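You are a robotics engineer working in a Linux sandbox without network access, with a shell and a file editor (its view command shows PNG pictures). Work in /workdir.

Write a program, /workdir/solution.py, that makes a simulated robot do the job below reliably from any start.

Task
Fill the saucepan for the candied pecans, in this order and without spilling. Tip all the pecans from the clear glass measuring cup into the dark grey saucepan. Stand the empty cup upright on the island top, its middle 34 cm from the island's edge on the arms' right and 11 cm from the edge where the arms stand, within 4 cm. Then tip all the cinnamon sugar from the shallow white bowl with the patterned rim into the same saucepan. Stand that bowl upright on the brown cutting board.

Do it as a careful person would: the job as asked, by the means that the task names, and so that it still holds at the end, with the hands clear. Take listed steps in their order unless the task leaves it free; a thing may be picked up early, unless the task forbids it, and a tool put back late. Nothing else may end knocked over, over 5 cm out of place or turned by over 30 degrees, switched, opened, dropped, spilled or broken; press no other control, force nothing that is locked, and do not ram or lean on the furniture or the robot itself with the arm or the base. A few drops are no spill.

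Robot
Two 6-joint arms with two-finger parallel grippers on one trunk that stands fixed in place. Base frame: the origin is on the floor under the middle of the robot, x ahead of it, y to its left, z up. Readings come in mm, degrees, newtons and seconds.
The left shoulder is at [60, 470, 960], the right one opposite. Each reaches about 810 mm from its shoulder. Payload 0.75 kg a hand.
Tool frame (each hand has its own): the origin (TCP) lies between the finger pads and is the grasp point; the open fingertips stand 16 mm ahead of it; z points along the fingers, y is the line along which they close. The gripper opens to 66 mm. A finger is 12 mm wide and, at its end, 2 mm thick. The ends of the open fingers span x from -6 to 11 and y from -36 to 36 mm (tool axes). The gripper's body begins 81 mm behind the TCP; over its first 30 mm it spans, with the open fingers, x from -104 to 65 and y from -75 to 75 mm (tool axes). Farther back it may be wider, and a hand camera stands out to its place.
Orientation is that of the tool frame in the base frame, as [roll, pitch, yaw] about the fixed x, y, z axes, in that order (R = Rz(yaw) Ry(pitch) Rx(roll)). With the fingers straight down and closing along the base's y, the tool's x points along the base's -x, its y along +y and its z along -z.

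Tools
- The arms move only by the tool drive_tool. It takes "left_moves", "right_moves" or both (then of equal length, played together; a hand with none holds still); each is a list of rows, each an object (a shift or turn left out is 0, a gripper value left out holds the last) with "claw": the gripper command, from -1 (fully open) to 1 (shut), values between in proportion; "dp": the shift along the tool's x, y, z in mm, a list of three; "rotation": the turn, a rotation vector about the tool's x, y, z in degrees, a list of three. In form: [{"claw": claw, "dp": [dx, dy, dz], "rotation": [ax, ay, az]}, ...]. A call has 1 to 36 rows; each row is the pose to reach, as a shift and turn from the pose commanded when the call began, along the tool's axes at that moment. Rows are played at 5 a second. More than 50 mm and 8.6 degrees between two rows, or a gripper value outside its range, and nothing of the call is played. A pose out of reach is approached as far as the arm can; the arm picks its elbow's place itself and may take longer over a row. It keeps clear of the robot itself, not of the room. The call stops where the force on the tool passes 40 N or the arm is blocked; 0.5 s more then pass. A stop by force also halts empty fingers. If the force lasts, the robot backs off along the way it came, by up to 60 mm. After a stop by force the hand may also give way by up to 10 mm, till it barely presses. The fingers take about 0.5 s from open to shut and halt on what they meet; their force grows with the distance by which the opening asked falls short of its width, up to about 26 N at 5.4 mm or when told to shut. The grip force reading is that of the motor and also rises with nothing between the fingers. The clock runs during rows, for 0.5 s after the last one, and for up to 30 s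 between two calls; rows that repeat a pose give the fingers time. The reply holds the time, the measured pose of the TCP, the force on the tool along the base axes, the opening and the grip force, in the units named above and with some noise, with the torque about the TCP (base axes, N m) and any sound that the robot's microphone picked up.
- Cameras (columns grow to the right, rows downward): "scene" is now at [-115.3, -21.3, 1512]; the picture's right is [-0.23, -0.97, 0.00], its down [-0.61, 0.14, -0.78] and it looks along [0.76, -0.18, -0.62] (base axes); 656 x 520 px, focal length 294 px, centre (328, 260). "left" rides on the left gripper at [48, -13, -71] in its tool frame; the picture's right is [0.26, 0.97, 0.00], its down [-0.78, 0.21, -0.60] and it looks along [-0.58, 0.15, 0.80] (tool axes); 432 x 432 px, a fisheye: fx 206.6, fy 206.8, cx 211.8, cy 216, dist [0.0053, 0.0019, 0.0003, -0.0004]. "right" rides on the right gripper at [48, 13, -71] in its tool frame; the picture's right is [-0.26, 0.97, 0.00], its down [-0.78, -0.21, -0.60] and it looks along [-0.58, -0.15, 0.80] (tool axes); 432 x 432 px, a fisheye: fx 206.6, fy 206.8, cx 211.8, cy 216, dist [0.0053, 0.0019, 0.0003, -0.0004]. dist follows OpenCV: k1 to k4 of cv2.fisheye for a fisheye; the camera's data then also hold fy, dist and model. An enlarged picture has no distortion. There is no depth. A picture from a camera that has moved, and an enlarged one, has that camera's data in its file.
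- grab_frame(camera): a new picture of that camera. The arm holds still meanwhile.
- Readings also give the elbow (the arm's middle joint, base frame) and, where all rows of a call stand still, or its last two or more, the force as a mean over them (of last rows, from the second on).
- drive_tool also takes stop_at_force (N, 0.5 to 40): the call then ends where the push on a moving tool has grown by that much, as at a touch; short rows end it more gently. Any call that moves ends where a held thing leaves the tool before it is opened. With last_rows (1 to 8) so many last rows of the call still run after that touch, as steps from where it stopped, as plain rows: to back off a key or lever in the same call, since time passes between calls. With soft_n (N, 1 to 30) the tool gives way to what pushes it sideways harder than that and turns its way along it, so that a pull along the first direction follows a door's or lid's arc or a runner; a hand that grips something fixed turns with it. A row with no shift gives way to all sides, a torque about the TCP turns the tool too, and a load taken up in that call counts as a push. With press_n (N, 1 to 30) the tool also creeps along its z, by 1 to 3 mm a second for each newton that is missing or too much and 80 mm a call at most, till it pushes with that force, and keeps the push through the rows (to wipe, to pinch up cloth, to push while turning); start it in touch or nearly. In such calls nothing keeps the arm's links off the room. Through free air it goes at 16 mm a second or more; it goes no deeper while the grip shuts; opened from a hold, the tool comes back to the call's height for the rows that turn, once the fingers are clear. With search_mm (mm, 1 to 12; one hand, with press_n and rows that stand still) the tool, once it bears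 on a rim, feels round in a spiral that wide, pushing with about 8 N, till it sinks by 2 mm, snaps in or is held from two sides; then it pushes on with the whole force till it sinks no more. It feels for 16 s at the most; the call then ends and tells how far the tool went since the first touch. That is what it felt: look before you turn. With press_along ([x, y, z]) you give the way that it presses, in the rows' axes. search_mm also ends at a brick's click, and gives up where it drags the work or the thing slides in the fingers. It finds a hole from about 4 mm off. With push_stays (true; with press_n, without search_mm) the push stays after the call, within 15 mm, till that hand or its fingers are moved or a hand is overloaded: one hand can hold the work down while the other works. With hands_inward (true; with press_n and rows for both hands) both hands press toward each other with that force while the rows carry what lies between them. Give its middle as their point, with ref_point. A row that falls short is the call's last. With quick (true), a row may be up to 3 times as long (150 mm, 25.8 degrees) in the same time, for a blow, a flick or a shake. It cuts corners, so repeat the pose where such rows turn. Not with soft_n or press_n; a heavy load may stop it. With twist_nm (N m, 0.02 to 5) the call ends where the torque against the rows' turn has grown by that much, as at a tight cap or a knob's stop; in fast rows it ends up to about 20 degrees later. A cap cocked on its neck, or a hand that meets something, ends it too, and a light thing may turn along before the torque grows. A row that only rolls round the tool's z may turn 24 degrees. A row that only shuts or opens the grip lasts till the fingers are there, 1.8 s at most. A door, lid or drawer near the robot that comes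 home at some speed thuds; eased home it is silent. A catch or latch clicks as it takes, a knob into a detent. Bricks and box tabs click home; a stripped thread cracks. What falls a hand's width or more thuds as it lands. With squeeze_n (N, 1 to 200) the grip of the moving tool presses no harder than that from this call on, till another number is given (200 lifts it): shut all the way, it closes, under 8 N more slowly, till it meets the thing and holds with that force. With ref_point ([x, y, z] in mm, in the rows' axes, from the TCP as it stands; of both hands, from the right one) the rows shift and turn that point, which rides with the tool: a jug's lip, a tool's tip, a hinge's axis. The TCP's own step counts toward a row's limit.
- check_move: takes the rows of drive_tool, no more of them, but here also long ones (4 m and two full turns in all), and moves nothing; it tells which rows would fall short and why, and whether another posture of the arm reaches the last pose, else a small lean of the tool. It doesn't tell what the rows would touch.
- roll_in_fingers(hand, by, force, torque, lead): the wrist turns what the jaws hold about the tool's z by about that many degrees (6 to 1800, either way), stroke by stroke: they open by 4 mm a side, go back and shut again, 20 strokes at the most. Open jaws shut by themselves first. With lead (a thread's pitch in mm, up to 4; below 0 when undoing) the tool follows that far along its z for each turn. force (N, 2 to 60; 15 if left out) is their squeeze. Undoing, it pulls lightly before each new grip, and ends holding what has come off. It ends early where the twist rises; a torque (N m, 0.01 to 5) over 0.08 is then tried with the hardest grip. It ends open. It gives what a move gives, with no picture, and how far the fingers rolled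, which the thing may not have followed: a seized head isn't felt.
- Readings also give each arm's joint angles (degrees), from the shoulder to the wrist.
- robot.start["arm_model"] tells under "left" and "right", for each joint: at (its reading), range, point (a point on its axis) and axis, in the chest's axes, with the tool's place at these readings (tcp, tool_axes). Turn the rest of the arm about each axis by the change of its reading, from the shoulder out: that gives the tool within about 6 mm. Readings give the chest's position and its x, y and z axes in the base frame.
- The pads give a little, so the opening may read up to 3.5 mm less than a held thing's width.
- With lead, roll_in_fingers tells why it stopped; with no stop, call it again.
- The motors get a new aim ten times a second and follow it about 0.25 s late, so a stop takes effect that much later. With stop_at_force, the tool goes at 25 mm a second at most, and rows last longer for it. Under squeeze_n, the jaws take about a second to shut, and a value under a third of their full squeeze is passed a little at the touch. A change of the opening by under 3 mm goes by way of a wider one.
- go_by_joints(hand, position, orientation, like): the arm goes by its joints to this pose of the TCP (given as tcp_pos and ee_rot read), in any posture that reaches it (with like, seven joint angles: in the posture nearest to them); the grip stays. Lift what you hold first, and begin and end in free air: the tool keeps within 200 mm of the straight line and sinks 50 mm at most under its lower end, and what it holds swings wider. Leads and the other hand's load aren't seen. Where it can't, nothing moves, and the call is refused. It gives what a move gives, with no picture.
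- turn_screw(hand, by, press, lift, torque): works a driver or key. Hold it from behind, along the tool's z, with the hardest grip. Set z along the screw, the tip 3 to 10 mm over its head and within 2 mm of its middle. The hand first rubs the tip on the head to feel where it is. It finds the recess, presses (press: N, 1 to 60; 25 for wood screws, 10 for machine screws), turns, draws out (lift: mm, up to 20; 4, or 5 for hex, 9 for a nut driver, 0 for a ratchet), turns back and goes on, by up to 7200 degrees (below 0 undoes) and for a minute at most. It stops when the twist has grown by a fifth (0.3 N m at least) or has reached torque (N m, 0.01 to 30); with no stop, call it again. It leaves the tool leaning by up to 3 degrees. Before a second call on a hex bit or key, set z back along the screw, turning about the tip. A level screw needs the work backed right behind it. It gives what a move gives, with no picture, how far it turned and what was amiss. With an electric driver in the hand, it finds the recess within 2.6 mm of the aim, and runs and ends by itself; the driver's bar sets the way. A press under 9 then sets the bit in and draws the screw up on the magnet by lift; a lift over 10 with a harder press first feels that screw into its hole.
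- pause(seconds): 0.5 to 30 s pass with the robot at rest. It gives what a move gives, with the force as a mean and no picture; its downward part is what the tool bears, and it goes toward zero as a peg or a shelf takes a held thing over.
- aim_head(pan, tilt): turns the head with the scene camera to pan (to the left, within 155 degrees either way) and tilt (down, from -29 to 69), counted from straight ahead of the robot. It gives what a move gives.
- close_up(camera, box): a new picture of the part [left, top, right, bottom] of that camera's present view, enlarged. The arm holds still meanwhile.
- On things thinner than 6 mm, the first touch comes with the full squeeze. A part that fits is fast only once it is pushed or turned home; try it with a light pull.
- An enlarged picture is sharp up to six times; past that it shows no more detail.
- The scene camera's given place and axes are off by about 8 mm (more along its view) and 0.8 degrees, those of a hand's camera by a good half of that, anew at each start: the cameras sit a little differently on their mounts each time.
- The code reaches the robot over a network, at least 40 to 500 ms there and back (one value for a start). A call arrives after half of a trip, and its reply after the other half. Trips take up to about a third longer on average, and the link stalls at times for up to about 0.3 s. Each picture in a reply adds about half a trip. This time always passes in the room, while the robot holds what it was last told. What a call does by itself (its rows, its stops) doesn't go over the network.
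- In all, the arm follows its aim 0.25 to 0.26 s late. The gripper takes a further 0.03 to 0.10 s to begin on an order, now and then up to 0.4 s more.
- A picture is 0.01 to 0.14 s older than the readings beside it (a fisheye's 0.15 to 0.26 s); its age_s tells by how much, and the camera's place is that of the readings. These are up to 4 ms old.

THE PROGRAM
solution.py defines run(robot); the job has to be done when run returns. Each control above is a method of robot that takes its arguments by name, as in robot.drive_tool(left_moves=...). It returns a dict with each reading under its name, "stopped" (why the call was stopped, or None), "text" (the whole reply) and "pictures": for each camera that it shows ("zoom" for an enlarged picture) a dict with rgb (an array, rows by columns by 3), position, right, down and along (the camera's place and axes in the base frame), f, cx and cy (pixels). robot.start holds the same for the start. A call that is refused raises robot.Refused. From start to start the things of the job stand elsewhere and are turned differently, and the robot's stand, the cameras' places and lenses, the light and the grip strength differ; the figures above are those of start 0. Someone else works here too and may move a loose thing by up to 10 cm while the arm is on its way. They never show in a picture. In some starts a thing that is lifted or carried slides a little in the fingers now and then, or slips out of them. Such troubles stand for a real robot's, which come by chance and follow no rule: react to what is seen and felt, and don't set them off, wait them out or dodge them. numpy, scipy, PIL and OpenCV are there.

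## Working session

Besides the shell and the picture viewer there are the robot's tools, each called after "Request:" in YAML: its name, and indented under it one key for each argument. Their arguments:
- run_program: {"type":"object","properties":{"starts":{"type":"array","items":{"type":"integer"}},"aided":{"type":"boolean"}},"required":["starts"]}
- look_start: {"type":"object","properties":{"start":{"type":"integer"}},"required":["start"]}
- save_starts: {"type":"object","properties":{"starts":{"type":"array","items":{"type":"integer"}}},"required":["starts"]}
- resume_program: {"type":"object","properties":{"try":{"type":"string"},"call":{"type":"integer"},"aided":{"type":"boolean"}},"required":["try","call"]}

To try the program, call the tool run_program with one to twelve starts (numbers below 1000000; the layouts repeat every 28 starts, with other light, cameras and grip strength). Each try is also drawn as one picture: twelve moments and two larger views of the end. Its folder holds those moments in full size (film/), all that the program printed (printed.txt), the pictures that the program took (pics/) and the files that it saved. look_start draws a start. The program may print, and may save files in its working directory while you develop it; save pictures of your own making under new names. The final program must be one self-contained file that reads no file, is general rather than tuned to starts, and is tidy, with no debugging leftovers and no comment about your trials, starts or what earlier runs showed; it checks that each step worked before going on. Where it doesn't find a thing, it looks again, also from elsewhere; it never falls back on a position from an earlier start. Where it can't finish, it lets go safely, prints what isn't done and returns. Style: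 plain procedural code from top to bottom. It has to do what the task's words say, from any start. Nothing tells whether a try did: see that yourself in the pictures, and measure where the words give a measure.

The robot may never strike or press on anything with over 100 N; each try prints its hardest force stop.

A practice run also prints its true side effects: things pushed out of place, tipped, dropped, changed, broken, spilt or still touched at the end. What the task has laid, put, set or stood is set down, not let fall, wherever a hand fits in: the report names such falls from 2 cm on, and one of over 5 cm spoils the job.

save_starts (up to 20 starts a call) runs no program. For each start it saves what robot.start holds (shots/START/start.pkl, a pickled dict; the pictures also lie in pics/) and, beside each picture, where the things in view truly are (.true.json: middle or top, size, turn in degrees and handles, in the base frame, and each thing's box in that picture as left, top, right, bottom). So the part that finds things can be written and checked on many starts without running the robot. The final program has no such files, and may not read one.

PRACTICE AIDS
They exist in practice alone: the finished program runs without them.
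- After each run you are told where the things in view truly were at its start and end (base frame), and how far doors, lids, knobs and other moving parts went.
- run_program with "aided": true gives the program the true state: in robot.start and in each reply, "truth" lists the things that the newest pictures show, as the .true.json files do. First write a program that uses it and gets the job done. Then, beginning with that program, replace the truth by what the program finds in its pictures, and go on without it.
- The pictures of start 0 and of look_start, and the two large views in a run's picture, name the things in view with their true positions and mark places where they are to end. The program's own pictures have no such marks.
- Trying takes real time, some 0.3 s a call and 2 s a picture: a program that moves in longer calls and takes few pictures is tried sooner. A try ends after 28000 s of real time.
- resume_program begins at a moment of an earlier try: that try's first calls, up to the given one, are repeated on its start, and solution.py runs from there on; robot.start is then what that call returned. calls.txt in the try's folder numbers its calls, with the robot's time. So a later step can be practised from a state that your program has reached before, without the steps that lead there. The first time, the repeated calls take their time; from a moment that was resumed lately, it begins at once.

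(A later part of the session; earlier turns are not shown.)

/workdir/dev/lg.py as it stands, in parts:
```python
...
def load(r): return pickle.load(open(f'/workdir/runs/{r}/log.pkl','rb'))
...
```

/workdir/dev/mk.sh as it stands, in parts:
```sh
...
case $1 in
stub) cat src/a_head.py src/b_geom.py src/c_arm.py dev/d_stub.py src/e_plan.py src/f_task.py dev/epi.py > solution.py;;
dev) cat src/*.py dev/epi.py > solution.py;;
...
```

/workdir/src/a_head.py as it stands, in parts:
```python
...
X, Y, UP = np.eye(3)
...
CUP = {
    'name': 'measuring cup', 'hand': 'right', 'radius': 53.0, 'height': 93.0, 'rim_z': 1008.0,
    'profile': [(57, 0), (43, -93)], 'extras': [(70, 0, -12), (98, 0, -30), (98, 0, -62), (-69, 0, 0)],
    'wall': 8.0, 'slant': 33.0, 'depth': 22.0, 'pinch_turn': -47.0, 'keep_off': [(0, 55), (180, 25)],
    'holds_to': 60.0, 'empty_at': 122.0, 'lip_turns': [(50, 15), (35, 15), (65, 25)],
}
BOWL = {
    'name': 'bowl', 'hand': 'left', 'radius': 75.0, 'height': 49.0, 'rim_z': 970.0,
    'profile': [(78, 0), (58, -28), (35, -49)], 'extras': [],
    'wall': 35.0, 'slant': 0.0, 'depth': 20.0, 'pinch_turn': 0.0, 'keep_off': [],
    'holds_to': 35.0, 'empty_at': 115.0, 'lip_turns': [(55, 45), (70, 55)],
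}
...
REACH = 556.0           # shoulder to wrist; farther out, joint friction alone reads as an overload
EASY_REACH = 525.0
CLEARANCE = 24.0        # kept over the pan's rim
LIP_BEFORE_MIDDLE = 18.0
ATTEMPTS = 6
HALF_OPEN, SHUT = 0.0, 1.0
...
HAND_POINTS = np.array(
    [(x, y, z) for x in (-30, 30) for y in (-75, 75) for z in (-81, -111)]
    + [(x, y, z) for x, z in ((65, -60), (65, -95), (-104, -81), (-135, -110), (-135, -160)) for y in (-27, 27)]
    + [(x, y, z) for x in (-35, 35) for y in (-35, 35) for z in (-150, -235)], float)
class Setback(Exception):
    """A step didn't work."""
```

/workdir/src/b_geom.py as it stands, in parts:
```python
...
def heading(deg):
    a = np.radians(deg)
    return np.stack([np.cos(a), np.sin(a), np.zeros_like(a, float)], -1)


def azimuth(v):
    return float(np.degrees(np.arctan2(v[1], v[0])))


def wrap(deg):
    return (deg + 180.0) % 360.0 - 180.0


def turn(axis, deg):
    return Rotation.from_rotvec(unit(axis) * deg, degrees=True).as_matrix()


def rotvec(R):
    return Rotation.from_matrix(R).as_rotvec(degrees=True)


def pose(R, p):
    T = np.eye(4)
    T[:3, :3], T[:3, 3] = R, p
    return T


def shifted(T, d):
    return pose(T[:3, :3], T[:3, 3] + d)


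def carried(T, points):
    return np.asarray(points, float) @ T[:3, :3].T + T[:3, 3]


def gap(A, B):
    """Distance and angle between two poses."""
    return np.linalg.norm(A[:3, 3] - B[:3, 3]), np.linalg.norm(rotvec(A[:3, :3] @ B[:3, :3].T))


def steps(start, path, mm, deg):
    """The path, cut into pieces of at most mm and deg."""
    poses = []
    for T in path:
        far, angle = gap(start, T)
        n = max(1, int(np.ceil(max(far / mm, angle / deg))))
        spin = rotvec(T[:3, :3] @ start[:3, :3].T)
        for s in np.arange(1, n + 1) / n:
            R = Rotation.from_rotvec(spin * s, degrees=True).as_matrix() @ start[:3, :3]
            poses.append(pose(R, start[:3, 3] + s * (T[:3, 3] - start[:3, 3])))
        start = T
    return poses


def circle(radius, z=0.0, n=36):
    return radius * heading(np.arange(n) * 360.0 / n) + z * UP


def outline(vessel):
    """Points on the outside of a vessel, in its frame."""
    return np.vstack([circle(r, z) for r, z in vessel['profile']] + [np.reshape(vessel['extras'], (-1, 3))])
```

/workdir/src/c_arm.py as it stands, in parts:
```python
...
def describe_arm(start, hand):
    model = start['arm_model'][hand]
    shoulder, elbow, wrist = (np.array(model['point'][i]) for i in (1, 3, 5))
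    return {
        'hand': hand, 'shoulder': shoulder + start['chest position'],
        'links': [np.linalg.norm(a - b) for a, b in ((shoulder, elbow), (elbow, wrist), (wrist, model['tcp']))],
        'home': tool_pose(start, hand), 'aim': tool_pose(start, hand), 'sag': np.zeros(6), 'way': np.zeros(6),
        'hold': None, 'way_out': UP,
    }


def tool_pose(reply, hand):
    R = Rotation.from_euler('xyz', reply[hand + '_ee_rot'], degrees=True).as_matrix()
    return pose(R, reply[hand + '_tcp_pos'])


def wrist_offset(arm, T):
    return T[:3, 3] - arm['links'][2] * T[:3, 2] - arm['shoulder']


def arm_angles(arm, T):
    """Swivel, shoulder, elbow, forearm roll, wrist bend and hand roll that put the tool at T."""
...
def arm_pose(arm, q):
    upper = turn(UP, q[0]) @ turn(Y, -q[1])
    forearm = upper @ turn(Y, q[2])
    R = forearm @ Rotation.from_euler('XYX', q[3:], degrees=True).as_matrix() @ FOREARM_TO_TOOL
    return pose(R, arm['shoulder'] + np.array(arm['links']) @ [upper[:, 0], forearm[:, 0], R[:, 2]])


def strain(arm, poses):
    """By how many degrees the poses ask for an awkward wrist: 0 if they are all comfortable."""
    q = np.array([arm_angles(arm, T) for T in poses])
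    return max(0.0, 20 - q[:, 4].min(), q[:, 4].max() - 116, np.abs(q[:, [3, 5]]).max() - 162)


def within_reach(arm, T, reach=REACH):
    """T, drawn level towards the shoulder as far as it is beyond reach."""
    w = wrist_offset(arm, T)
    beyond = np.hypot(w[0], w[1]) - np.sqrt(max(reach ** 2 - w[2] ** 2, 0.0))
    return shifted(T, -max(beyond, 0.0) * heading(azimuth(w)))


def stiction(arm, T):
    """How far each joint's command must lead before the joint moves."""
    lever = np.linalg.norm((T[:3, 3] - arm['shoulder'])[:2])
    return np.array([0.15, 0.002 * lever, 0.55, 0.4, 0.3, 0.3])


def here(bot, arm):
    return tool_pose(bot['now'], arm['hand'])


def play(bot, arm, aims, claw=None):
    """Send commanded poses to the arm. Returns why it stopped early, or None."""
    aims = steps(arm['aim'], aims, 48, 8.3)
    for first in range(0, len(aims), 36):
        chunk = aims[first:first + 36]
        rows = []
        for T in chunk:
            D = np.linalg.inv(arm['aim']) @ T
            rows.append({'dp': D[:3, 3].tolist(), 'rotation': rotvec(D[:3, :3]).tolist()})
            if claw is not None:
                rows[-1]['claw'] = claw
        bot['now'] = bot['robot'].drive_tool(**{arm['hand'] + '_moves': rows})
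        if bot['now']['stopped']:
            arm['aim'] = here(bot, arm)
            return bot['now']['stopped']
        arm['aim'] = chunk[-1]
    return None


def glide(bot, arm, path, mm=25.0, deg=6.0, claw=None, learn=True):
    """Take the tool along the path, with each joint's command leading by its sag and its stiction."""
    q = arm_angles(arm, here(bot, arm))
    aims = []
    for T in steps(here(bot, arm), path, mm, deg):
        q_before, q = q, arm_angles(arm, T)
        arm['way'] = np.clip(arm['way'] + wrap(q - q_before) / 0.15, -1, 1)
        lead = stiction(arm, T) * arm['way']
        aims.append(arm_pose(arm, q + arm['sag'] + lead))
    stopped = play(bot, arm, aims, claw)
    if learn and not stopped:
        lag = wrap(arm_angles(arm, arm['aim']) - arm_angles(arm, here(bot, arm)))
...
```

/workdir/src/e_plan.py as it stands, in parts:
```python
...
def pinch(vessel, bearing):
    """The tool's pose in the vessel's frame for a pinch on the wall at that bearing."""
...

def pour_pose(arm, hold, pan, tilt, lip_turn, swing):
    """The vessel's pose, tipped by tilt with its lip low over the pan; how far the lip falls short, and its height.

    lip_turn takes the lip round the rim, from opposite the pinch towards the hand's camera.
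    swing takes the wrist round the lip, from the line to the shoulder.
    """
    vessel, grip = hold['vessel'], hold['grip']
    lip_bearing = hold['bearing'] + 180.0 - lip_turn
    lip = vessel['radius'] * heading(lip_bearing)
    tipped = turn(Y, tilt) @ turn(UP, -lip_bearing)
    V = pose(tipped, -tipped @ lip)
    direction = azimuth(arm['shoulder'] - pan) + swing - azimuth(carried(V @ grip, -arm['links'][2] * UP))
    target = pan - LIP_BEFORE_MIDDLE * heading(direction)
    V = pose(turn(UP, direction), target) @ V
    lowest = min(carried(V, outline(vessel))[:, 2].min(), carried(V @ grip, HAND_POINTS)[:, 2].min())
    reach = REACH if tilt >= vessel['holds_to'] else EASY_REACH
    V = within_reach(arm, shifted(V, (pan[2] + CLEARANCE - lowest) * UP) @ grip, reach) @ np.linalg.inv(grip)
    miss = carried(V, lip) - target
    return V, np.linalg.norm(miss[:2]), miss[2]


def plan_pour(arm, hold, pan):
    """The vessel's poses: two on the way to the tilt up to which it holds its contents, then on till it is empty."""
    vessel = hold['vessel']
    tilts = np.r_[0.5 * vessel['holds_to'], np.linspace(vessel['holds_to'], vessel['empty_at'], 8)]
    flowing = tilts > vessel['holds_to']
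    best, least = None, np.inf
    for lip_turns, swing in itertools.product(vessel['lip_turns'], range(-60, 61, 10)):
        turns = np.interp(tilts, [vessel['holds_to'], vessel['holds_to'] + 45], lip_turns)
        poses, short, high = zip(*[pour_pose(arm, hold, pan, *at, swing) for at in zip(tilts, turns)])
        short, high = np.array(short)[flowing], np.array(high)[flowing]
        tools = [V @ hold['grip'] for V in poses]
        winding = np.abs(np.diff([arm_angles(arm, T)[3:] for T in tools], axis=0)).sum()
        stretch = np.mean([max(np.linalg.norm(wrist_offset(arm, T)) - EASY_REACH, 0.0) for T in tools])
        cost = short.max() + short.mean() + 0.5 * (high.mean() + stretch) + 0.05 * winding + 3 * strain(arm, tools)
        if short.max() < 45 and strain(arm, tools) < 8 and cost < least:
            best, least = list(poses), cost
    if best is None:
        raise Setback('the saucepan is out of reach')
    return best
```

```bash
cd /workdir; python3 - <<'EOF'
s=open('src/c_arm.py').read()
a=s.index('def stiction'); 
s=s[:a]+'''def stiction(arm, T):
    """How far each joint's command must lead before the joint moves."""
    lever = np.linalg.norm((T[:3, 3] - arm['shoulder'])[:2])
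    return np.array([0.15, 0.0022 * lever, 0.55, 0.4, 0.3, 0.3])


def here(bot, arm):
    return tool_pose(bot['now'], arm['hand'])


def play(bot, arm, aims, claw=None):
    """Send commanded poses to the arm. Returns why it stopped early, or None."""
    aims = [T for A, B in zip([arm['aim']] + aims, aims) for T in steps(arm, A, B, 45.0, 8.0)]
    for first in range(0, len(aims), 36):
        chunk = aims[first:first + 36]
        rows = []
        for T in chunk:
            D = np.linalg.inv(arm['aim']) @ T
            rows.append({'dp': D[:3, 3].tolist(), 'rotation': rotvec(D[:3, :3]).tolist()})
            if claw is not None:
                rows[-1]['claw'] = claw
        bot['now'] = bot['robot'].drive_tool(**{arm['hand'] + '_moves': rows})
        if bot['now']['stopped']:
            arm['aim'] = arm['goal'] = here(bot, arm)
            return bot['now']['stopped']
        arm['aim'] = chunk[-1]
    return None


def glide(bot, arm, path, mm=25.0, deg=6.0, claw=None, correct=True):
    """Take the tool along the path, with each joint's command leading by its sag and its stiction.

    With correct, the move starts from where the tool has really got to, and the sag is learnt from where it ends.
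    """
    origin = here(bot, arm) if correct else arm['goal']
    q, way, aims = arm_angles(arm, origin), np.zeros(6), []
    for T in [T for A, B in zip([origin] + path, path) for T in steps(arm, A, B, mm, deg)]:
        q_before, q = q, arm_angles(arm, T)
        way = np.clip(0.6 * way + wrap(q - q_before) / 0.2, -1, 1)
        aims.append(arm_pose(arm, q + stiction(arm, T) * (arm['sag'] + way)))
    arm['goal'] = path[-1]
    stopped = play(bot, arm, aims, claw)
    if correct and not stopped:
        lag = wrap(arm_angles(arm, arm['aim']) - arm_angles(arm, here(bot, arm)))
        arm['sag'] = np.clip(lag / stiction(arm, arm['goal']) - way, -MOST_SAG, MOST_SAG)
    return stopped


def move(bot, arm, path, tries=1, **pace):
    """Glide along the path. In free air, where only the joints' friction can stop the arm, give it several tries."""
    for _ in range(tries):
        origin = here(bot, arm)
        stopped = glide(bot, arm, path, **pace)
        if not stopped:
            return
        if 'force' not in stopped:
            break
        path = [T for A, B in zip([origin] + path, path) for T in steps(arm, A, B, 20.0, 6.0)]
        path = path[int(np.argmin([np.dot(gap(T, here(bot, arm)), (1, 3)) for T in path])):]
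    raise Setback(f"the {arm['hand']} arm was {stopped}")


def settle(bot, arm, T, within):
    """Correct the tool's place till it is that near to T; tells whether it is about there."""
    for _ in range(3):
        if gap(T, here(bot, arm))[0] < within or glide(bot, arm, [T], mm=8):
            break
    return gap(T, here(bot, arm))[0] < 2 * within


def set_claw(bot, arm, claw):
    play(bot, arm, [arm['aim']] * 4, claw)
    return bot['now'][arm['hand'] + '_gripper_width']


'''
s=s.replace('''def strain(arm, poses):''','''def on_wrist(arm, q, R):
    """The tool's pose with swivel, shoulder and elbow at q and the tool turned as R."""
    straight = arm_pose(arm, np.r_[q[:3], 0.0, 0.0, 0.0])
    return pose(R, straight[:3, 3] + arm['links'][2] * (R[:, 2] - straight[:3, 2]))


def steps(arm, A, B, mm, deg):
    """The way from A to B in pieces of about mm and deg, with swivel, shoulder and elbow turning evenly."""
    far, angle = gap(A, B)
    count = max(1, int(np.ceil(max(far / mm, angle / deg))))
    qa, qb, spin = arm_angles(arm, A), arm_angles(arm, B), Rotation.from_matrix(B[:3, :3] @ A[:3, :3].T).as_rotvec()
    return [on_wrist(arm, qa + s * (qb - qa), Rotation.from_rotvec(s * spin).as_matrix() @ A[:3, :3])
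            for s in np.arange(1, count + 1) / count]


def strain(arm, poses):''')
s=s.replace("""        'home': tool_pose(start, hand), 'aim': tool_pose(start, hand), 'sag': np.zeros(6), 'way': np.zeros(6),
        'hold': None, 'way_out': UP,""","""        'home': home, 'goal': home, 'aim': home, 'sag': FREE_SAG, 'hold': None, 'way_out': UP,""")
s=s.replace("    model = start['arm_model'][hand]\n","    model, home = start['arm_model'][hand], tool_pose(start, hand)\n")
s=s.replace("def within_reach(arm, T, reach=REACH):","def within_reach(arm, T, reach=EASY_REACH):")
s=s.replace("steps(arm, A, B, 45.0, 8.0)","steps(arm, A, B, 40.0, 8.4)")
open('src/c_arm.py','w').write(s)

s=open('src/b_geom.py').read()
s=s[:s.index('def steps')]+s[s.index('def circle'):]
open('src/b_geom.py','w').write(s)

s=open('src/a_head.py').read()
s=s.replace("LIP_BEFORE_MIDDLE = 18.0\n","LIFTABLE = 1540.0       # the most leverage that a shoulder can still raise\nFREE_SAG = np.array([0.0, 0.6, -0.3, 0.0, 0.0, 0.0])        # in stictions, as is the most that is believed\nMOST_SAG = np.array([4.0, 2.2, 2.5, 6.0, 6.0, 6.0])\n")
s=s.replace("'holds_to': 60.0, 'empty_at': 122.0, 'lip_turns': [(50, 15), (35, 15), (65, 25)],","'weight': 0.5, 'tilts': [35, 60, 80, 90, 100, 110, 122], 'throw': 34.0,\n    'lip_turns': [(50, 15), (50, 0), (35, 0), (35, -15), (20, -15), (65, 25)],")
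s=s.replace("'holds_to': 35.0, 'empty_at': 115.0, 'lip_turns': [(55, 45), (70, 55)],","'weight': 0.3, 'tilts': [18, 36, 54, 70, 85, 100, 115], 'throw': 24.0,\n    'lip_turns': [(55, 45), (70, 55)],")
open('src/a_head.py','w').write(s)

s=open('src/e_plan.py').read()
s=s[:s.index('def pour_pose')]+'''def pour_pose(arm, hold, pan, tilt, lip_turn, swing):
    """The tool's pose that tips the vessel by tilt with its lip low over the pan, as nearly as the arm reaches.

    lip_turn takes the lip round the rim, from opposite the pinch towards the hand's camera.
    swing takes the wrist round the lip, from the line to the shoulder.
    """
    vessel, grip = hold['vessel'], hold['grip']
    lip_bearing = hold['bearing'] + 180.0 - lip_turn
    tipped = turn(Y, tilt) @ turn(UP, -lip_bearing)
    V = pose(tipped, -tipped @ (vessel['radius'] * heading(lip_bearing)))
    direction = azimuth(arm['shoulder'] - pan) + swing - azimuth(carried(V @ grip, -arm['links'][2] * UP))
    V = pose(turn(UP, direction), pan - vessel['throw'] * heading(direction)) @ V
    lowest = min(carried(V, outline(vessel))[:, 2].min(), carried(V @ grip, HAND_POINTS)[:, 2].min())
    reach = EASY_REACH if tilt == vessel['tilts'][0] else REACH
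    return within_reach(arm, shifted(V, (pan[2] + CLEARANCE - lowest) * UP) @ grip, reach)


def landing(hold, T, pan):
    """With the tool at T: how far from the pan's middle the contents come down, and from how high over its rim."""
    V = T @ np.linalg.inv(hold['grip'])
    rim = carried(V, circle(hold['vessel']['radius'], count=90))
    miss = rim[rim[:, 2].argmin()] + hold['vessel']['throw'] * heading(azimuth(V[:3, 2])) - pan
    return np.linalg.norm(miss[:2]), miss[2]


def plan_pour(arm, hold, pan):
    """The tool's poses for the vessel's tilts. Stretched out, the shoulder is too weak to rise, so it only sinks."""
    tilts = hold['vessel']['tilts']
    best, least = None, np.inf
    for lip_turns, swing in itertools.product(hold['vessel']['lip_turns'], range(-60, 61, 10)):
        turns = np.interp(tilts, [tilts[1], tilts[-2]], lip_turns)
        poses = [pour_pose(arm, hold, pan, tilt, lip_turn, swing) for tilt, lip_turn in zip(tilts, turns)]
        q = np.array([arm_angles(arm, T) for T in poses])
        q[:, 1] = np.maximum.accumulate(q[::-1, 1])[::-1]
        poses = [on_wrist(arm, angles, T[:3, :3]) for angles, T in zip(q, poses)]
        miss, fall = np.array([landing(hold, T, pan) for T in poses[3:]]).T
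        winding = np.abs(np.diff(q[:, 3:], axis=0)).sum()
        stretch = np.mean([max(np.linalg.norm(wrist_offset(arm, T)) - EASY_REACH, 0.0) for T in poses])
        cost = miss.mean() + 0.6 * fall.mean() + 0.2 * stretch + 0.04 * winding + 3 * strain(arm, poses)
        if miss.max() < 50.0 and strain(arm, poses) < 8.0 and cost < least:
            best, least = poses, cost
    if best is None:
        raise Setback('the saucepan is out of reach')
    return best


def leverage(arm, hold, T):
    """The shoulder's load with the tool at T: the level distances of elbow, wrist, hand and vessel, by weight."""
    q = arm_angles(arm, T)
    middle = carried(T @ np.linalg.inv(hold['grip']), -0.5 * hold['vessel']['height'] * UP)
    masses = np.vstack([carried(T, [-arm['links'][2] * UP, -110.0 * UP]), middle]) - arm['shoulder']
    return arm['links'][0] * np.cos(np.radians(q[1])) + masses @ heading(q[0]) @ [1, 1, hold['vessel']['weight']]


def plan_return(arm, hold, T, poised):
    """From T back to the pour's first pose: swing the hand inwards till the shoulder can lift, rise, bend the elbow."""
    q, q_poised = arm_angles(arm, T), arm_angles(arm, poised)
    side = np.sign(wrap(azimuth(T[:3, 2]) - q[0]))
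    swung = [on_wrist(arm, q, turn(UP, side * swing) @ T[:3, :3]) for swing in range(0, 81, 10)]
    folded = next((F for F in swung if leverage(arm, hold, F) < LIFTABLE), swung[-1])
    risen = on_wrist(arm, q + [0, 4, 0, 0, 0, 0], folded[:3, :3])
    return [folded, risen, on_wrist(arm, [*q_poised[:2], min(q[2], q_poised[2])], poised[:3, :3]), poised]


'''
open('src/e_plan.py','w').write(s)
s=open('src/b_geom.py').read()
s=s.replace('''def circle(radius, z=0.0, n=36):
    return radius * heading(np.arange(n) * 360.0 / n) + z * UP''','''def circle(radius, z=0.0, count=36):
    return radius * heading(np.arange(count) * 360.0 / count) + z * UP''')
open('src/b_geom.py','w').write(s)
EOF
cat > dev/tplan.py <<'EOF'
import pickle,time
for f in ('a_head','b_geom','c_arm','e_plan'): exec(open(f'/workdir/src/{f}.py').read())
np.set_printoptions(suppress=True,linewidth=200)
S=pickle.load(open('/workdir/shots/0/start.pkl','rb'))
for v in (CUP,BOWL):
    arm=describe_arm(S,v['hand'])
    hold={'bearing':60,'vessel':v,'grip':pinch(v,60)}
    low=lambda T:min(carried(T@np.linalg.inv(hold['grip']),outline(v))[:,2].min(),carried(T,HAND_POINTS)[:,2].min())-1006
    for pan in ([460,47],[460,-53],[510,97],[460,97],[510,-3],[530,117],[400,-100]):
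        t=time.time(); P=np.array([*pan,1006.])
        try: T=plan_pour(arm,hold,P)
        except Setback as e: print(pan,e); continue
        dt=time.time()-t
        q=np.array([arm_angles(arm,t) for t in T]); m=np.array([landing(hold,t,P) for t in T])
        print(pan,'d',np.int_([np.linalg.norm(wrist_offset(arm,t)) for t in T]),'miss',np.int_(m[:,0]),'h',np.int_(m[:,1]),'lev',np.int_([leverage(arm,hold,t) for t in T]),'dir',int(azimuth((T[-2]@np.linalg.inv(hold['grip']))[:3,2])),round(dt,2))
        print('    q1',q[:,1].round(),'roll',q[[0,-1],3].round(),'bend',q[:,4].min().round(),q[:,4].max().round(),'tw',q[[0,-1],5].round(),'fwd low',int(min(low(x) for A,B in zip(T,T[1:]) for x in steps(arm,A,B,10,3))),end='')
        R=plan_return(arm,hold,T[-1],T[0]); legs=[steps(arm,A,B,20,6) for A,B in zip([T[-1]]+R,R)]
        print(' back: fold',int(gap(R[0],T[-1])[1]),'low',[int(min(map(low,l))) for l in legs],'lev',[int(max(leverage(arm,hold,x) for x in l)) for l in legs],'strain',[int(strain(arm,l)) for l in legs],'V',np.int_((R[0]@np.linalg.inv(hold['grip']))[:3,3]))
EOF
python3 dev/tplan.py
```

```text
[460, 47] d [524 554 534 529 524 517 505] miss [84 11  5  2  1  0  0] h [94 86 42 34 30 27 45] lev [1362 1601 1606 1610 1612 1609 1592] dir -67 0.44
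    q1 [61. 47. 47. 47. 47. 47. 47.] roll [ 58. 139.] bend 43.0 69.0 tw [-60. -36.] fwd low 24 back: fold 29 low [24, 41, 22, 23] lev [1579, 1492, 1462, 1362] strain [0, 0, 0, 0] V [ 358   46 1095]
[460, -53] d [525 514 498 495 493 489 480] miss [33  1  1  0  1  0  0] h [94 61 30 27 27 27 45] lev [1292 1409 1414 1421 1429 1437 1436] dir -53 0.49
    q1 [61. 54. 54. 54. 53. 53. 52.] roll [ 61. 122.] bend 68.0 91.0 tw [-73. -20.] fwd low 22 back: fold 0 low [24, 40, 24, 24] lev [1436, 1416, 1387, 1292] strain [0, 0, 0, 0] V [ 456  -48 1095]
[510, 97] d [525 556 556 555 556 556 556] miss [149  62  33  23  16   8   5] h [94 61 33 30 27 30 66] lev [1391 1673 1738 1756 1773 1785 1780] dir -73 0.28
    q1 [61. 44. 39. 38. 37. 36. 36.] roll [ 55. 154.] bend 37.0 59.0 tw [-53. -58.] fwd low 23 back: fold 79 low [23, 42, 62, 23] lev [1771, 1544, 1514, 1391] strain [0, 0, 0, 0] V [ 273   29 1117]
[460, 97] d [525 556 555 556 556 555 544] miss [125  40  19  12   5   1   0] h [94 61 30 27 27 32 45] lev [1362 1642 1698 1711 1725 1737 1723] dir -65 0.36
    q1 [61. 44. 40. 40. 39. 39. 39.] roll [ 58. 136.] bend 39.0 69.0 tw [-60. -31.] fwd low 23 back: fold 70 low [24, 42, 38, 24] lev [1710, 1491, 1460, 1362] strain [0, 0, 0, 0] V [ 259    6 1095]
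[510, -3] d [524 550 530 525 519 512 500] miss [79 10  5  2  2  0  0] h [94 84 41 34 29 27 45] lev [1362 1586 1590 1594 1595 1592 1575] dir -73 0.53
    q1 [61. 48. 48. 48. 48. 48. 48.] roll [ 58. 140.] bend 44.0 69.0 tw [-60. -36.] fwd low 23 back: fold 20 low [24, 40, 23, 23] lev [1564, 1506, 1475, 1362] strain [0, 0, 0, 0] V [ 442   11 1095]
[530, 117] d [525 556 556 556 556 556 556] miss [168  79  54  47  41  36  35] h [94 61 38 40 48 55 87] lev [1440 1712 1761 1768 1772 1776 1771] dir -70 0.43
    q1 [58. 41. 37. 36. 36. 36. 36.] roll [ 59. 156.] bend 42.0 54.0 tw [-64. -67.] fwd low 23 back: fold 80 low [24, 42, 64, 23] lev [1763, 1542, 1514, 1440] strain [0, 0, 0, 0] V [ 276   30 1138]
[400, -100] d [488 447 430 427 425 420 411] miss [1 1 1 0 1 0 0] h [94 61 30 28 27 27 45] lev [1138 1153 1162 1170 1179 1190 1193] dir -52 0.53
    q1 [69. 68. 67. 67. 66. 65. 64.] roll [ 61. 121.] bend 73.0 91.0 tw [-77. -25.] fwd low 21 back: fold 0 low [24, 37, 24, 23] lev [1193, 1172, 1147, 1138] strain [0, 0, 0, 0] V [ 396  -95 1095]
[460, 47] d [525 547 549 545 531 511 485] miss [19  8 11 13  6  1  1] h [58 51 47 45 34 26 26] lev [1141 1210 1220 1240 1258 1261 1252] dir -136 0.16
    q1 [63. 58. 58. 58. 58. 58. 57.] roll [33. 96.] bend 79.0 104.0 tw [-156.  -65.] fwd low 23 back: fold 0 low [24, 39, 24, 24] lev [1252, 1228, 1196, 1141] strain [0, 0, 0, 0] V [ 453   42 1100]
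[460, -53] d [524 556 555 556 556 549 519] miss [65 43 44 42 22  7  1] h [58 40 26 26 26 39 26] lev [1166 1291 1317 1350 1399 1416 1406] dir -152 0.11
    q1 [63. 54. 53. 52. 50. 50. 50.] roll [33. 99.] bend 65.0 95.0 tw [-143.  -63.] fwd low 23 back: fold 0 low [24, 41, 24, 24] lev [1406, 1383, 1347, 1166] strain [0, 0, 0, 0] V [ 452  -55 1100]
[510, 97] d [525 549 551 547 533 513 487] miss [21  8 12 13  6  1  1] h [58 52 48 46 35 26 26] lev [1141 1216 1227 1246 1265 1268 1259] dir -129 0.08
    q1 [63. 57. 57. 57. 57. 57. 57.] roll [33. 96.] bend 79.0 104.0 tw [-155.  -65.] fwd low 23 back: fold 0 low [24, 39, 24, 24] lev [1259, 1236, 1203, 1141] strain [0, 0, 0, 0] V [ 504   91 1100]
[460, 97] d [513 519 520 516 502 481 454] miss [2 3 5 8 3 1 1] h [58 42 36 36 30 26 26] lev [1092 1112 1123 1140 1152 1150 1145] dir -133 0.09
    q1 [66. 64. 64. 64. 64. 64. 63.] roll [32. 96.] bend 80.0 101.0 tw [-157.  -68.] fwd low 23 back: fold 0 low [24, 38, 24, 24] lev [1145, 1121, 1092, 1092] strain [0, 0, 0, 0] V [ 454   91 1100]
[510, -3] d [524 556 556 556 556 544 514] miss [60 38 38 36 20  6  1] h [58 40 26 26 33 37 26] lev [1166 1291 1317 1349 1388 1401 1389] dir -146 0.08
    q1 [63. 54. 53. 52. 51. 51. 51.] roll [33. 99.] bend 65.0 95.0 tw [-143.  -64.] fwd low 24 back: fold 0 low [24, 40, 24, 24] lev [1389, 1366, 1330, 1166] strain [0, 0, 0, 0] V [ 503   -6 1100]
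[530, 117] d [524 552 553 550 536 516 490] miss [24  9 12 14  6  1  1] h [58 53 49 47 36 26 26] lev [1141 1225 1235 1255 1274 1279 1269] dir -127 0.13
    q1 [63. 57. 57. 57. 57. 57. 56.] roll [33. 96.] bend 79.0 105.0 tw [-155.  -65.] fwd low 23 back: fold 0 low [24, 39, 24, 24] lev [1269, 1246, 1213, 1141] strain [0, 0, 0, 0] V [ 524  111 1100]
[400, -100] d [525 556 556 556 556 554 523] miss [70 48 49 47 27  8  1] h [58 40 26 26 26 41 26] lev [1166 1291 1317 1350 1399 1431 1422] dir -159 0.14
    q1 [63. 54. 53. 52. 50. 49. 49.] roll [33. 99.] bend 65.0 95.0 tw [-143.  -62.] fwd low 23 back: fold 0 low [24, 41, 23, 24] lev [1422, 1400, 1363, 1166] strain [0, 0, 0, 0] V [ 392 -102 1100]
```

```bash
cd /workdir; ls; ls src dev runs; cat src/a_head.py src/b_geom.py
```

```text
__pycache__
dev
pics
runs
shots
solution.py
src
start0
dev:
core.py
d_stub.py
ds.py
epi.py
exp1.py
exp2.py
exp3.py
exp4.py
exp5.py
exp6.py
exp7.py
exp8.py
exp9.py
expc.py
expp.py
kin.py
lg.py
m.png
m0.png
m1.png
mk.sh
mont.py
ov.py
scan.py
showlog.py
t1.py
tau.py
tplan.py

runs:
003_start0
004_start0
005_start0
006_start0
007_start0
008_start0
009_start0
009_start1
009_start2
010_start1
010_start3
010_start5
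011_start1
012_start0
013_start0
014_start1
014_start10
014_start11
014_start12
014_start2
014_start3
014_start4
014_start5
014_start6
014_start7
014_start8
014_start9
015_start10
015_start13
015_start14
015_start15
015_start16
015_start17
015_start18
015_start19
015_start20
015_start21
015_start22
015_start23
016_start17
017_start10

src:
a_head.py
b_geom.py
c_arm.py
e_plan.py
f_task.py
"""Tip the pecans and then the cinnamon sugar into the saucepan, and stand the empty vessels down.

Both vessels are wider than the gripper, so each is pinched by its wall. Lengths are in mm, angles in degrees.
A vessel's frame has its origin in the middle of the rim and z up its axis; the cup's x points at its handle.
"""
import itertools

import cv2
import numpy as np
from scipy.optimize import least_squares
from scipy.spatial.transform import Rotation

X, Y, UP = np.eye(3)

# The kitchen and the job.
COUNTER_Z = 915.0
BOARD_Z = 921.0
CUP_FROM_RIGHT, CUP_FROM_FRONT = 340.0, 110.0
PAN = {'name': 'saucepan', 'radius': 91.0, 'rim_z': 1006.0}
CUP = {
    'name': 'measuring cup', 'hand': 'right', 'radius': 53.0, 'height': 93.0, 'rim_z': 1008.0,
    'profile': [(57, 0), (43, -93)], 'extras': [(70, 0, -12), (98, 0, -30), (98, 0, -62), (-69, 0, 0)],
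    'wall': 8.0, 'slant': 33.0, 'depth': 22.0, 'pinch_turn': -47.0, 'keep_off': [(0, 55), (180, 25)],
    'weight': 0.5, 'tilts': [35, 60, 80, 90, 100, 110, 122], 'throw': 34.0,
    'lip_turns': [(50, 15), (50, 0), (35, 0), (35, -15), (20, -15), (65, 25)],
}
BOWL = {
    'name': 'bowl', 'hand': 'left', 'radius': 75.0, 'height': 49.0, 'rim_z': 970.0,
    'profile': [(78, 0), (58, -28), (35, -49)], 'extras': [],
    'wall': 35.0, 'slant': 0.0, 'depth': 20.0, 'pinch_turn': 0.0, 'keep_off': [],
    'weight': 0.3, 'tilts': [18, 36, 54, 70, 85, 100, 115], 'throw': 24.0,
    'lip_turns': [(55, 45), (70, 55)],
}

# The arms.
REACH = 556.0           # shoulder to wrist; farther out, joint friction alone reads as an overload
EASY_REACH = 525.0
CLEARANCE = 24.0        # kept over the pan's rim
LIFTABLE = 1540.0       # the most leverage that a shoulder can still raise
FREE_SAG = np.array([0.0, 0.6, -0.3, 0.0, 0.0, 0.0])        # in stictions, as is the most that is believed
MOST_SAG = np.array([4.0, 2.2, 2.5, 6.0, 6.0, 6.0])
ATTEMPTS = 6
HALF_OPEN, SHUT = 0.0, 1.0
FOREARM_TO_TOOL = np.array([[0.0, 0, 1], [0, 1, 0], [-1, 0, 0]])
HAND_POINTS = np.array(
    [(x, y, z) for x in (-30, 30) for y in (-75, 75) for z in (-81, -111)]
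    + [(x, y, z) for x, z in ((65, -60), (65, -95), (-104, -81), (-135, -110), (-135, -160)) for y in (-27, 27)]
    + [(x, y, z) for x in (-35, 35) for y in (-35, 35) for z in (-150, -235)], float)


class Setback(Exception):
    """A step didn't work."""


# ---------------------------------------------------------------- geometry

def unit(v):
    return np.asarray(v, float) / np.linalg.norm(v)


def heading(deg):
    a = np.radians(deg)
    return np.stack([np.cos(a), np.sin(a), np.zeros_like(a, float)], -1)


def azimuth(v):
    return float(np.degrees(np.arctan2(v[1], v[0])))


def wrap(deg):
    return (deg + 180.0) % 360.0 - 180.0


def turn(axis, deg):
    return Rotation.from_rotvec(unit(axis) * deg, degrees=True).as_matrix()


def rotvec(R):
    return Rotation.from_matrix(R).as_rotvec(degrees=True)


def pose(R, p):
    T = np.eye(4)
    T[:3, :3], T[:3, 3] = R, p
    return T


def shifted(T, d):
    return pose(T[:3, :3], T[:3, 3] + d)


def carried(T, points):
    return np.asarray(points, float) @ T[:3, :3].T + T[:3, 3]


def gap(A, B):
    """Distance and angle between two poses."""
    return np.linalg.norm(A[:3, 3] - B[:3, 3]), np.linalg.norm(rotvec(A[:3, :3] @ B[:3, :3].T))


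def circle(radius, z=0.0, count=36):
    return radius * heading(np.arange(count) * 360.0 / count) + z * UP


def outline(vessel):
    """Points on the outside of a vessel, in its frame."""
    return np.vstack([circle(r, z) for r, z in vessel['profile']] + [np.reshape(vessel['extras'], (-1, 3))])
```

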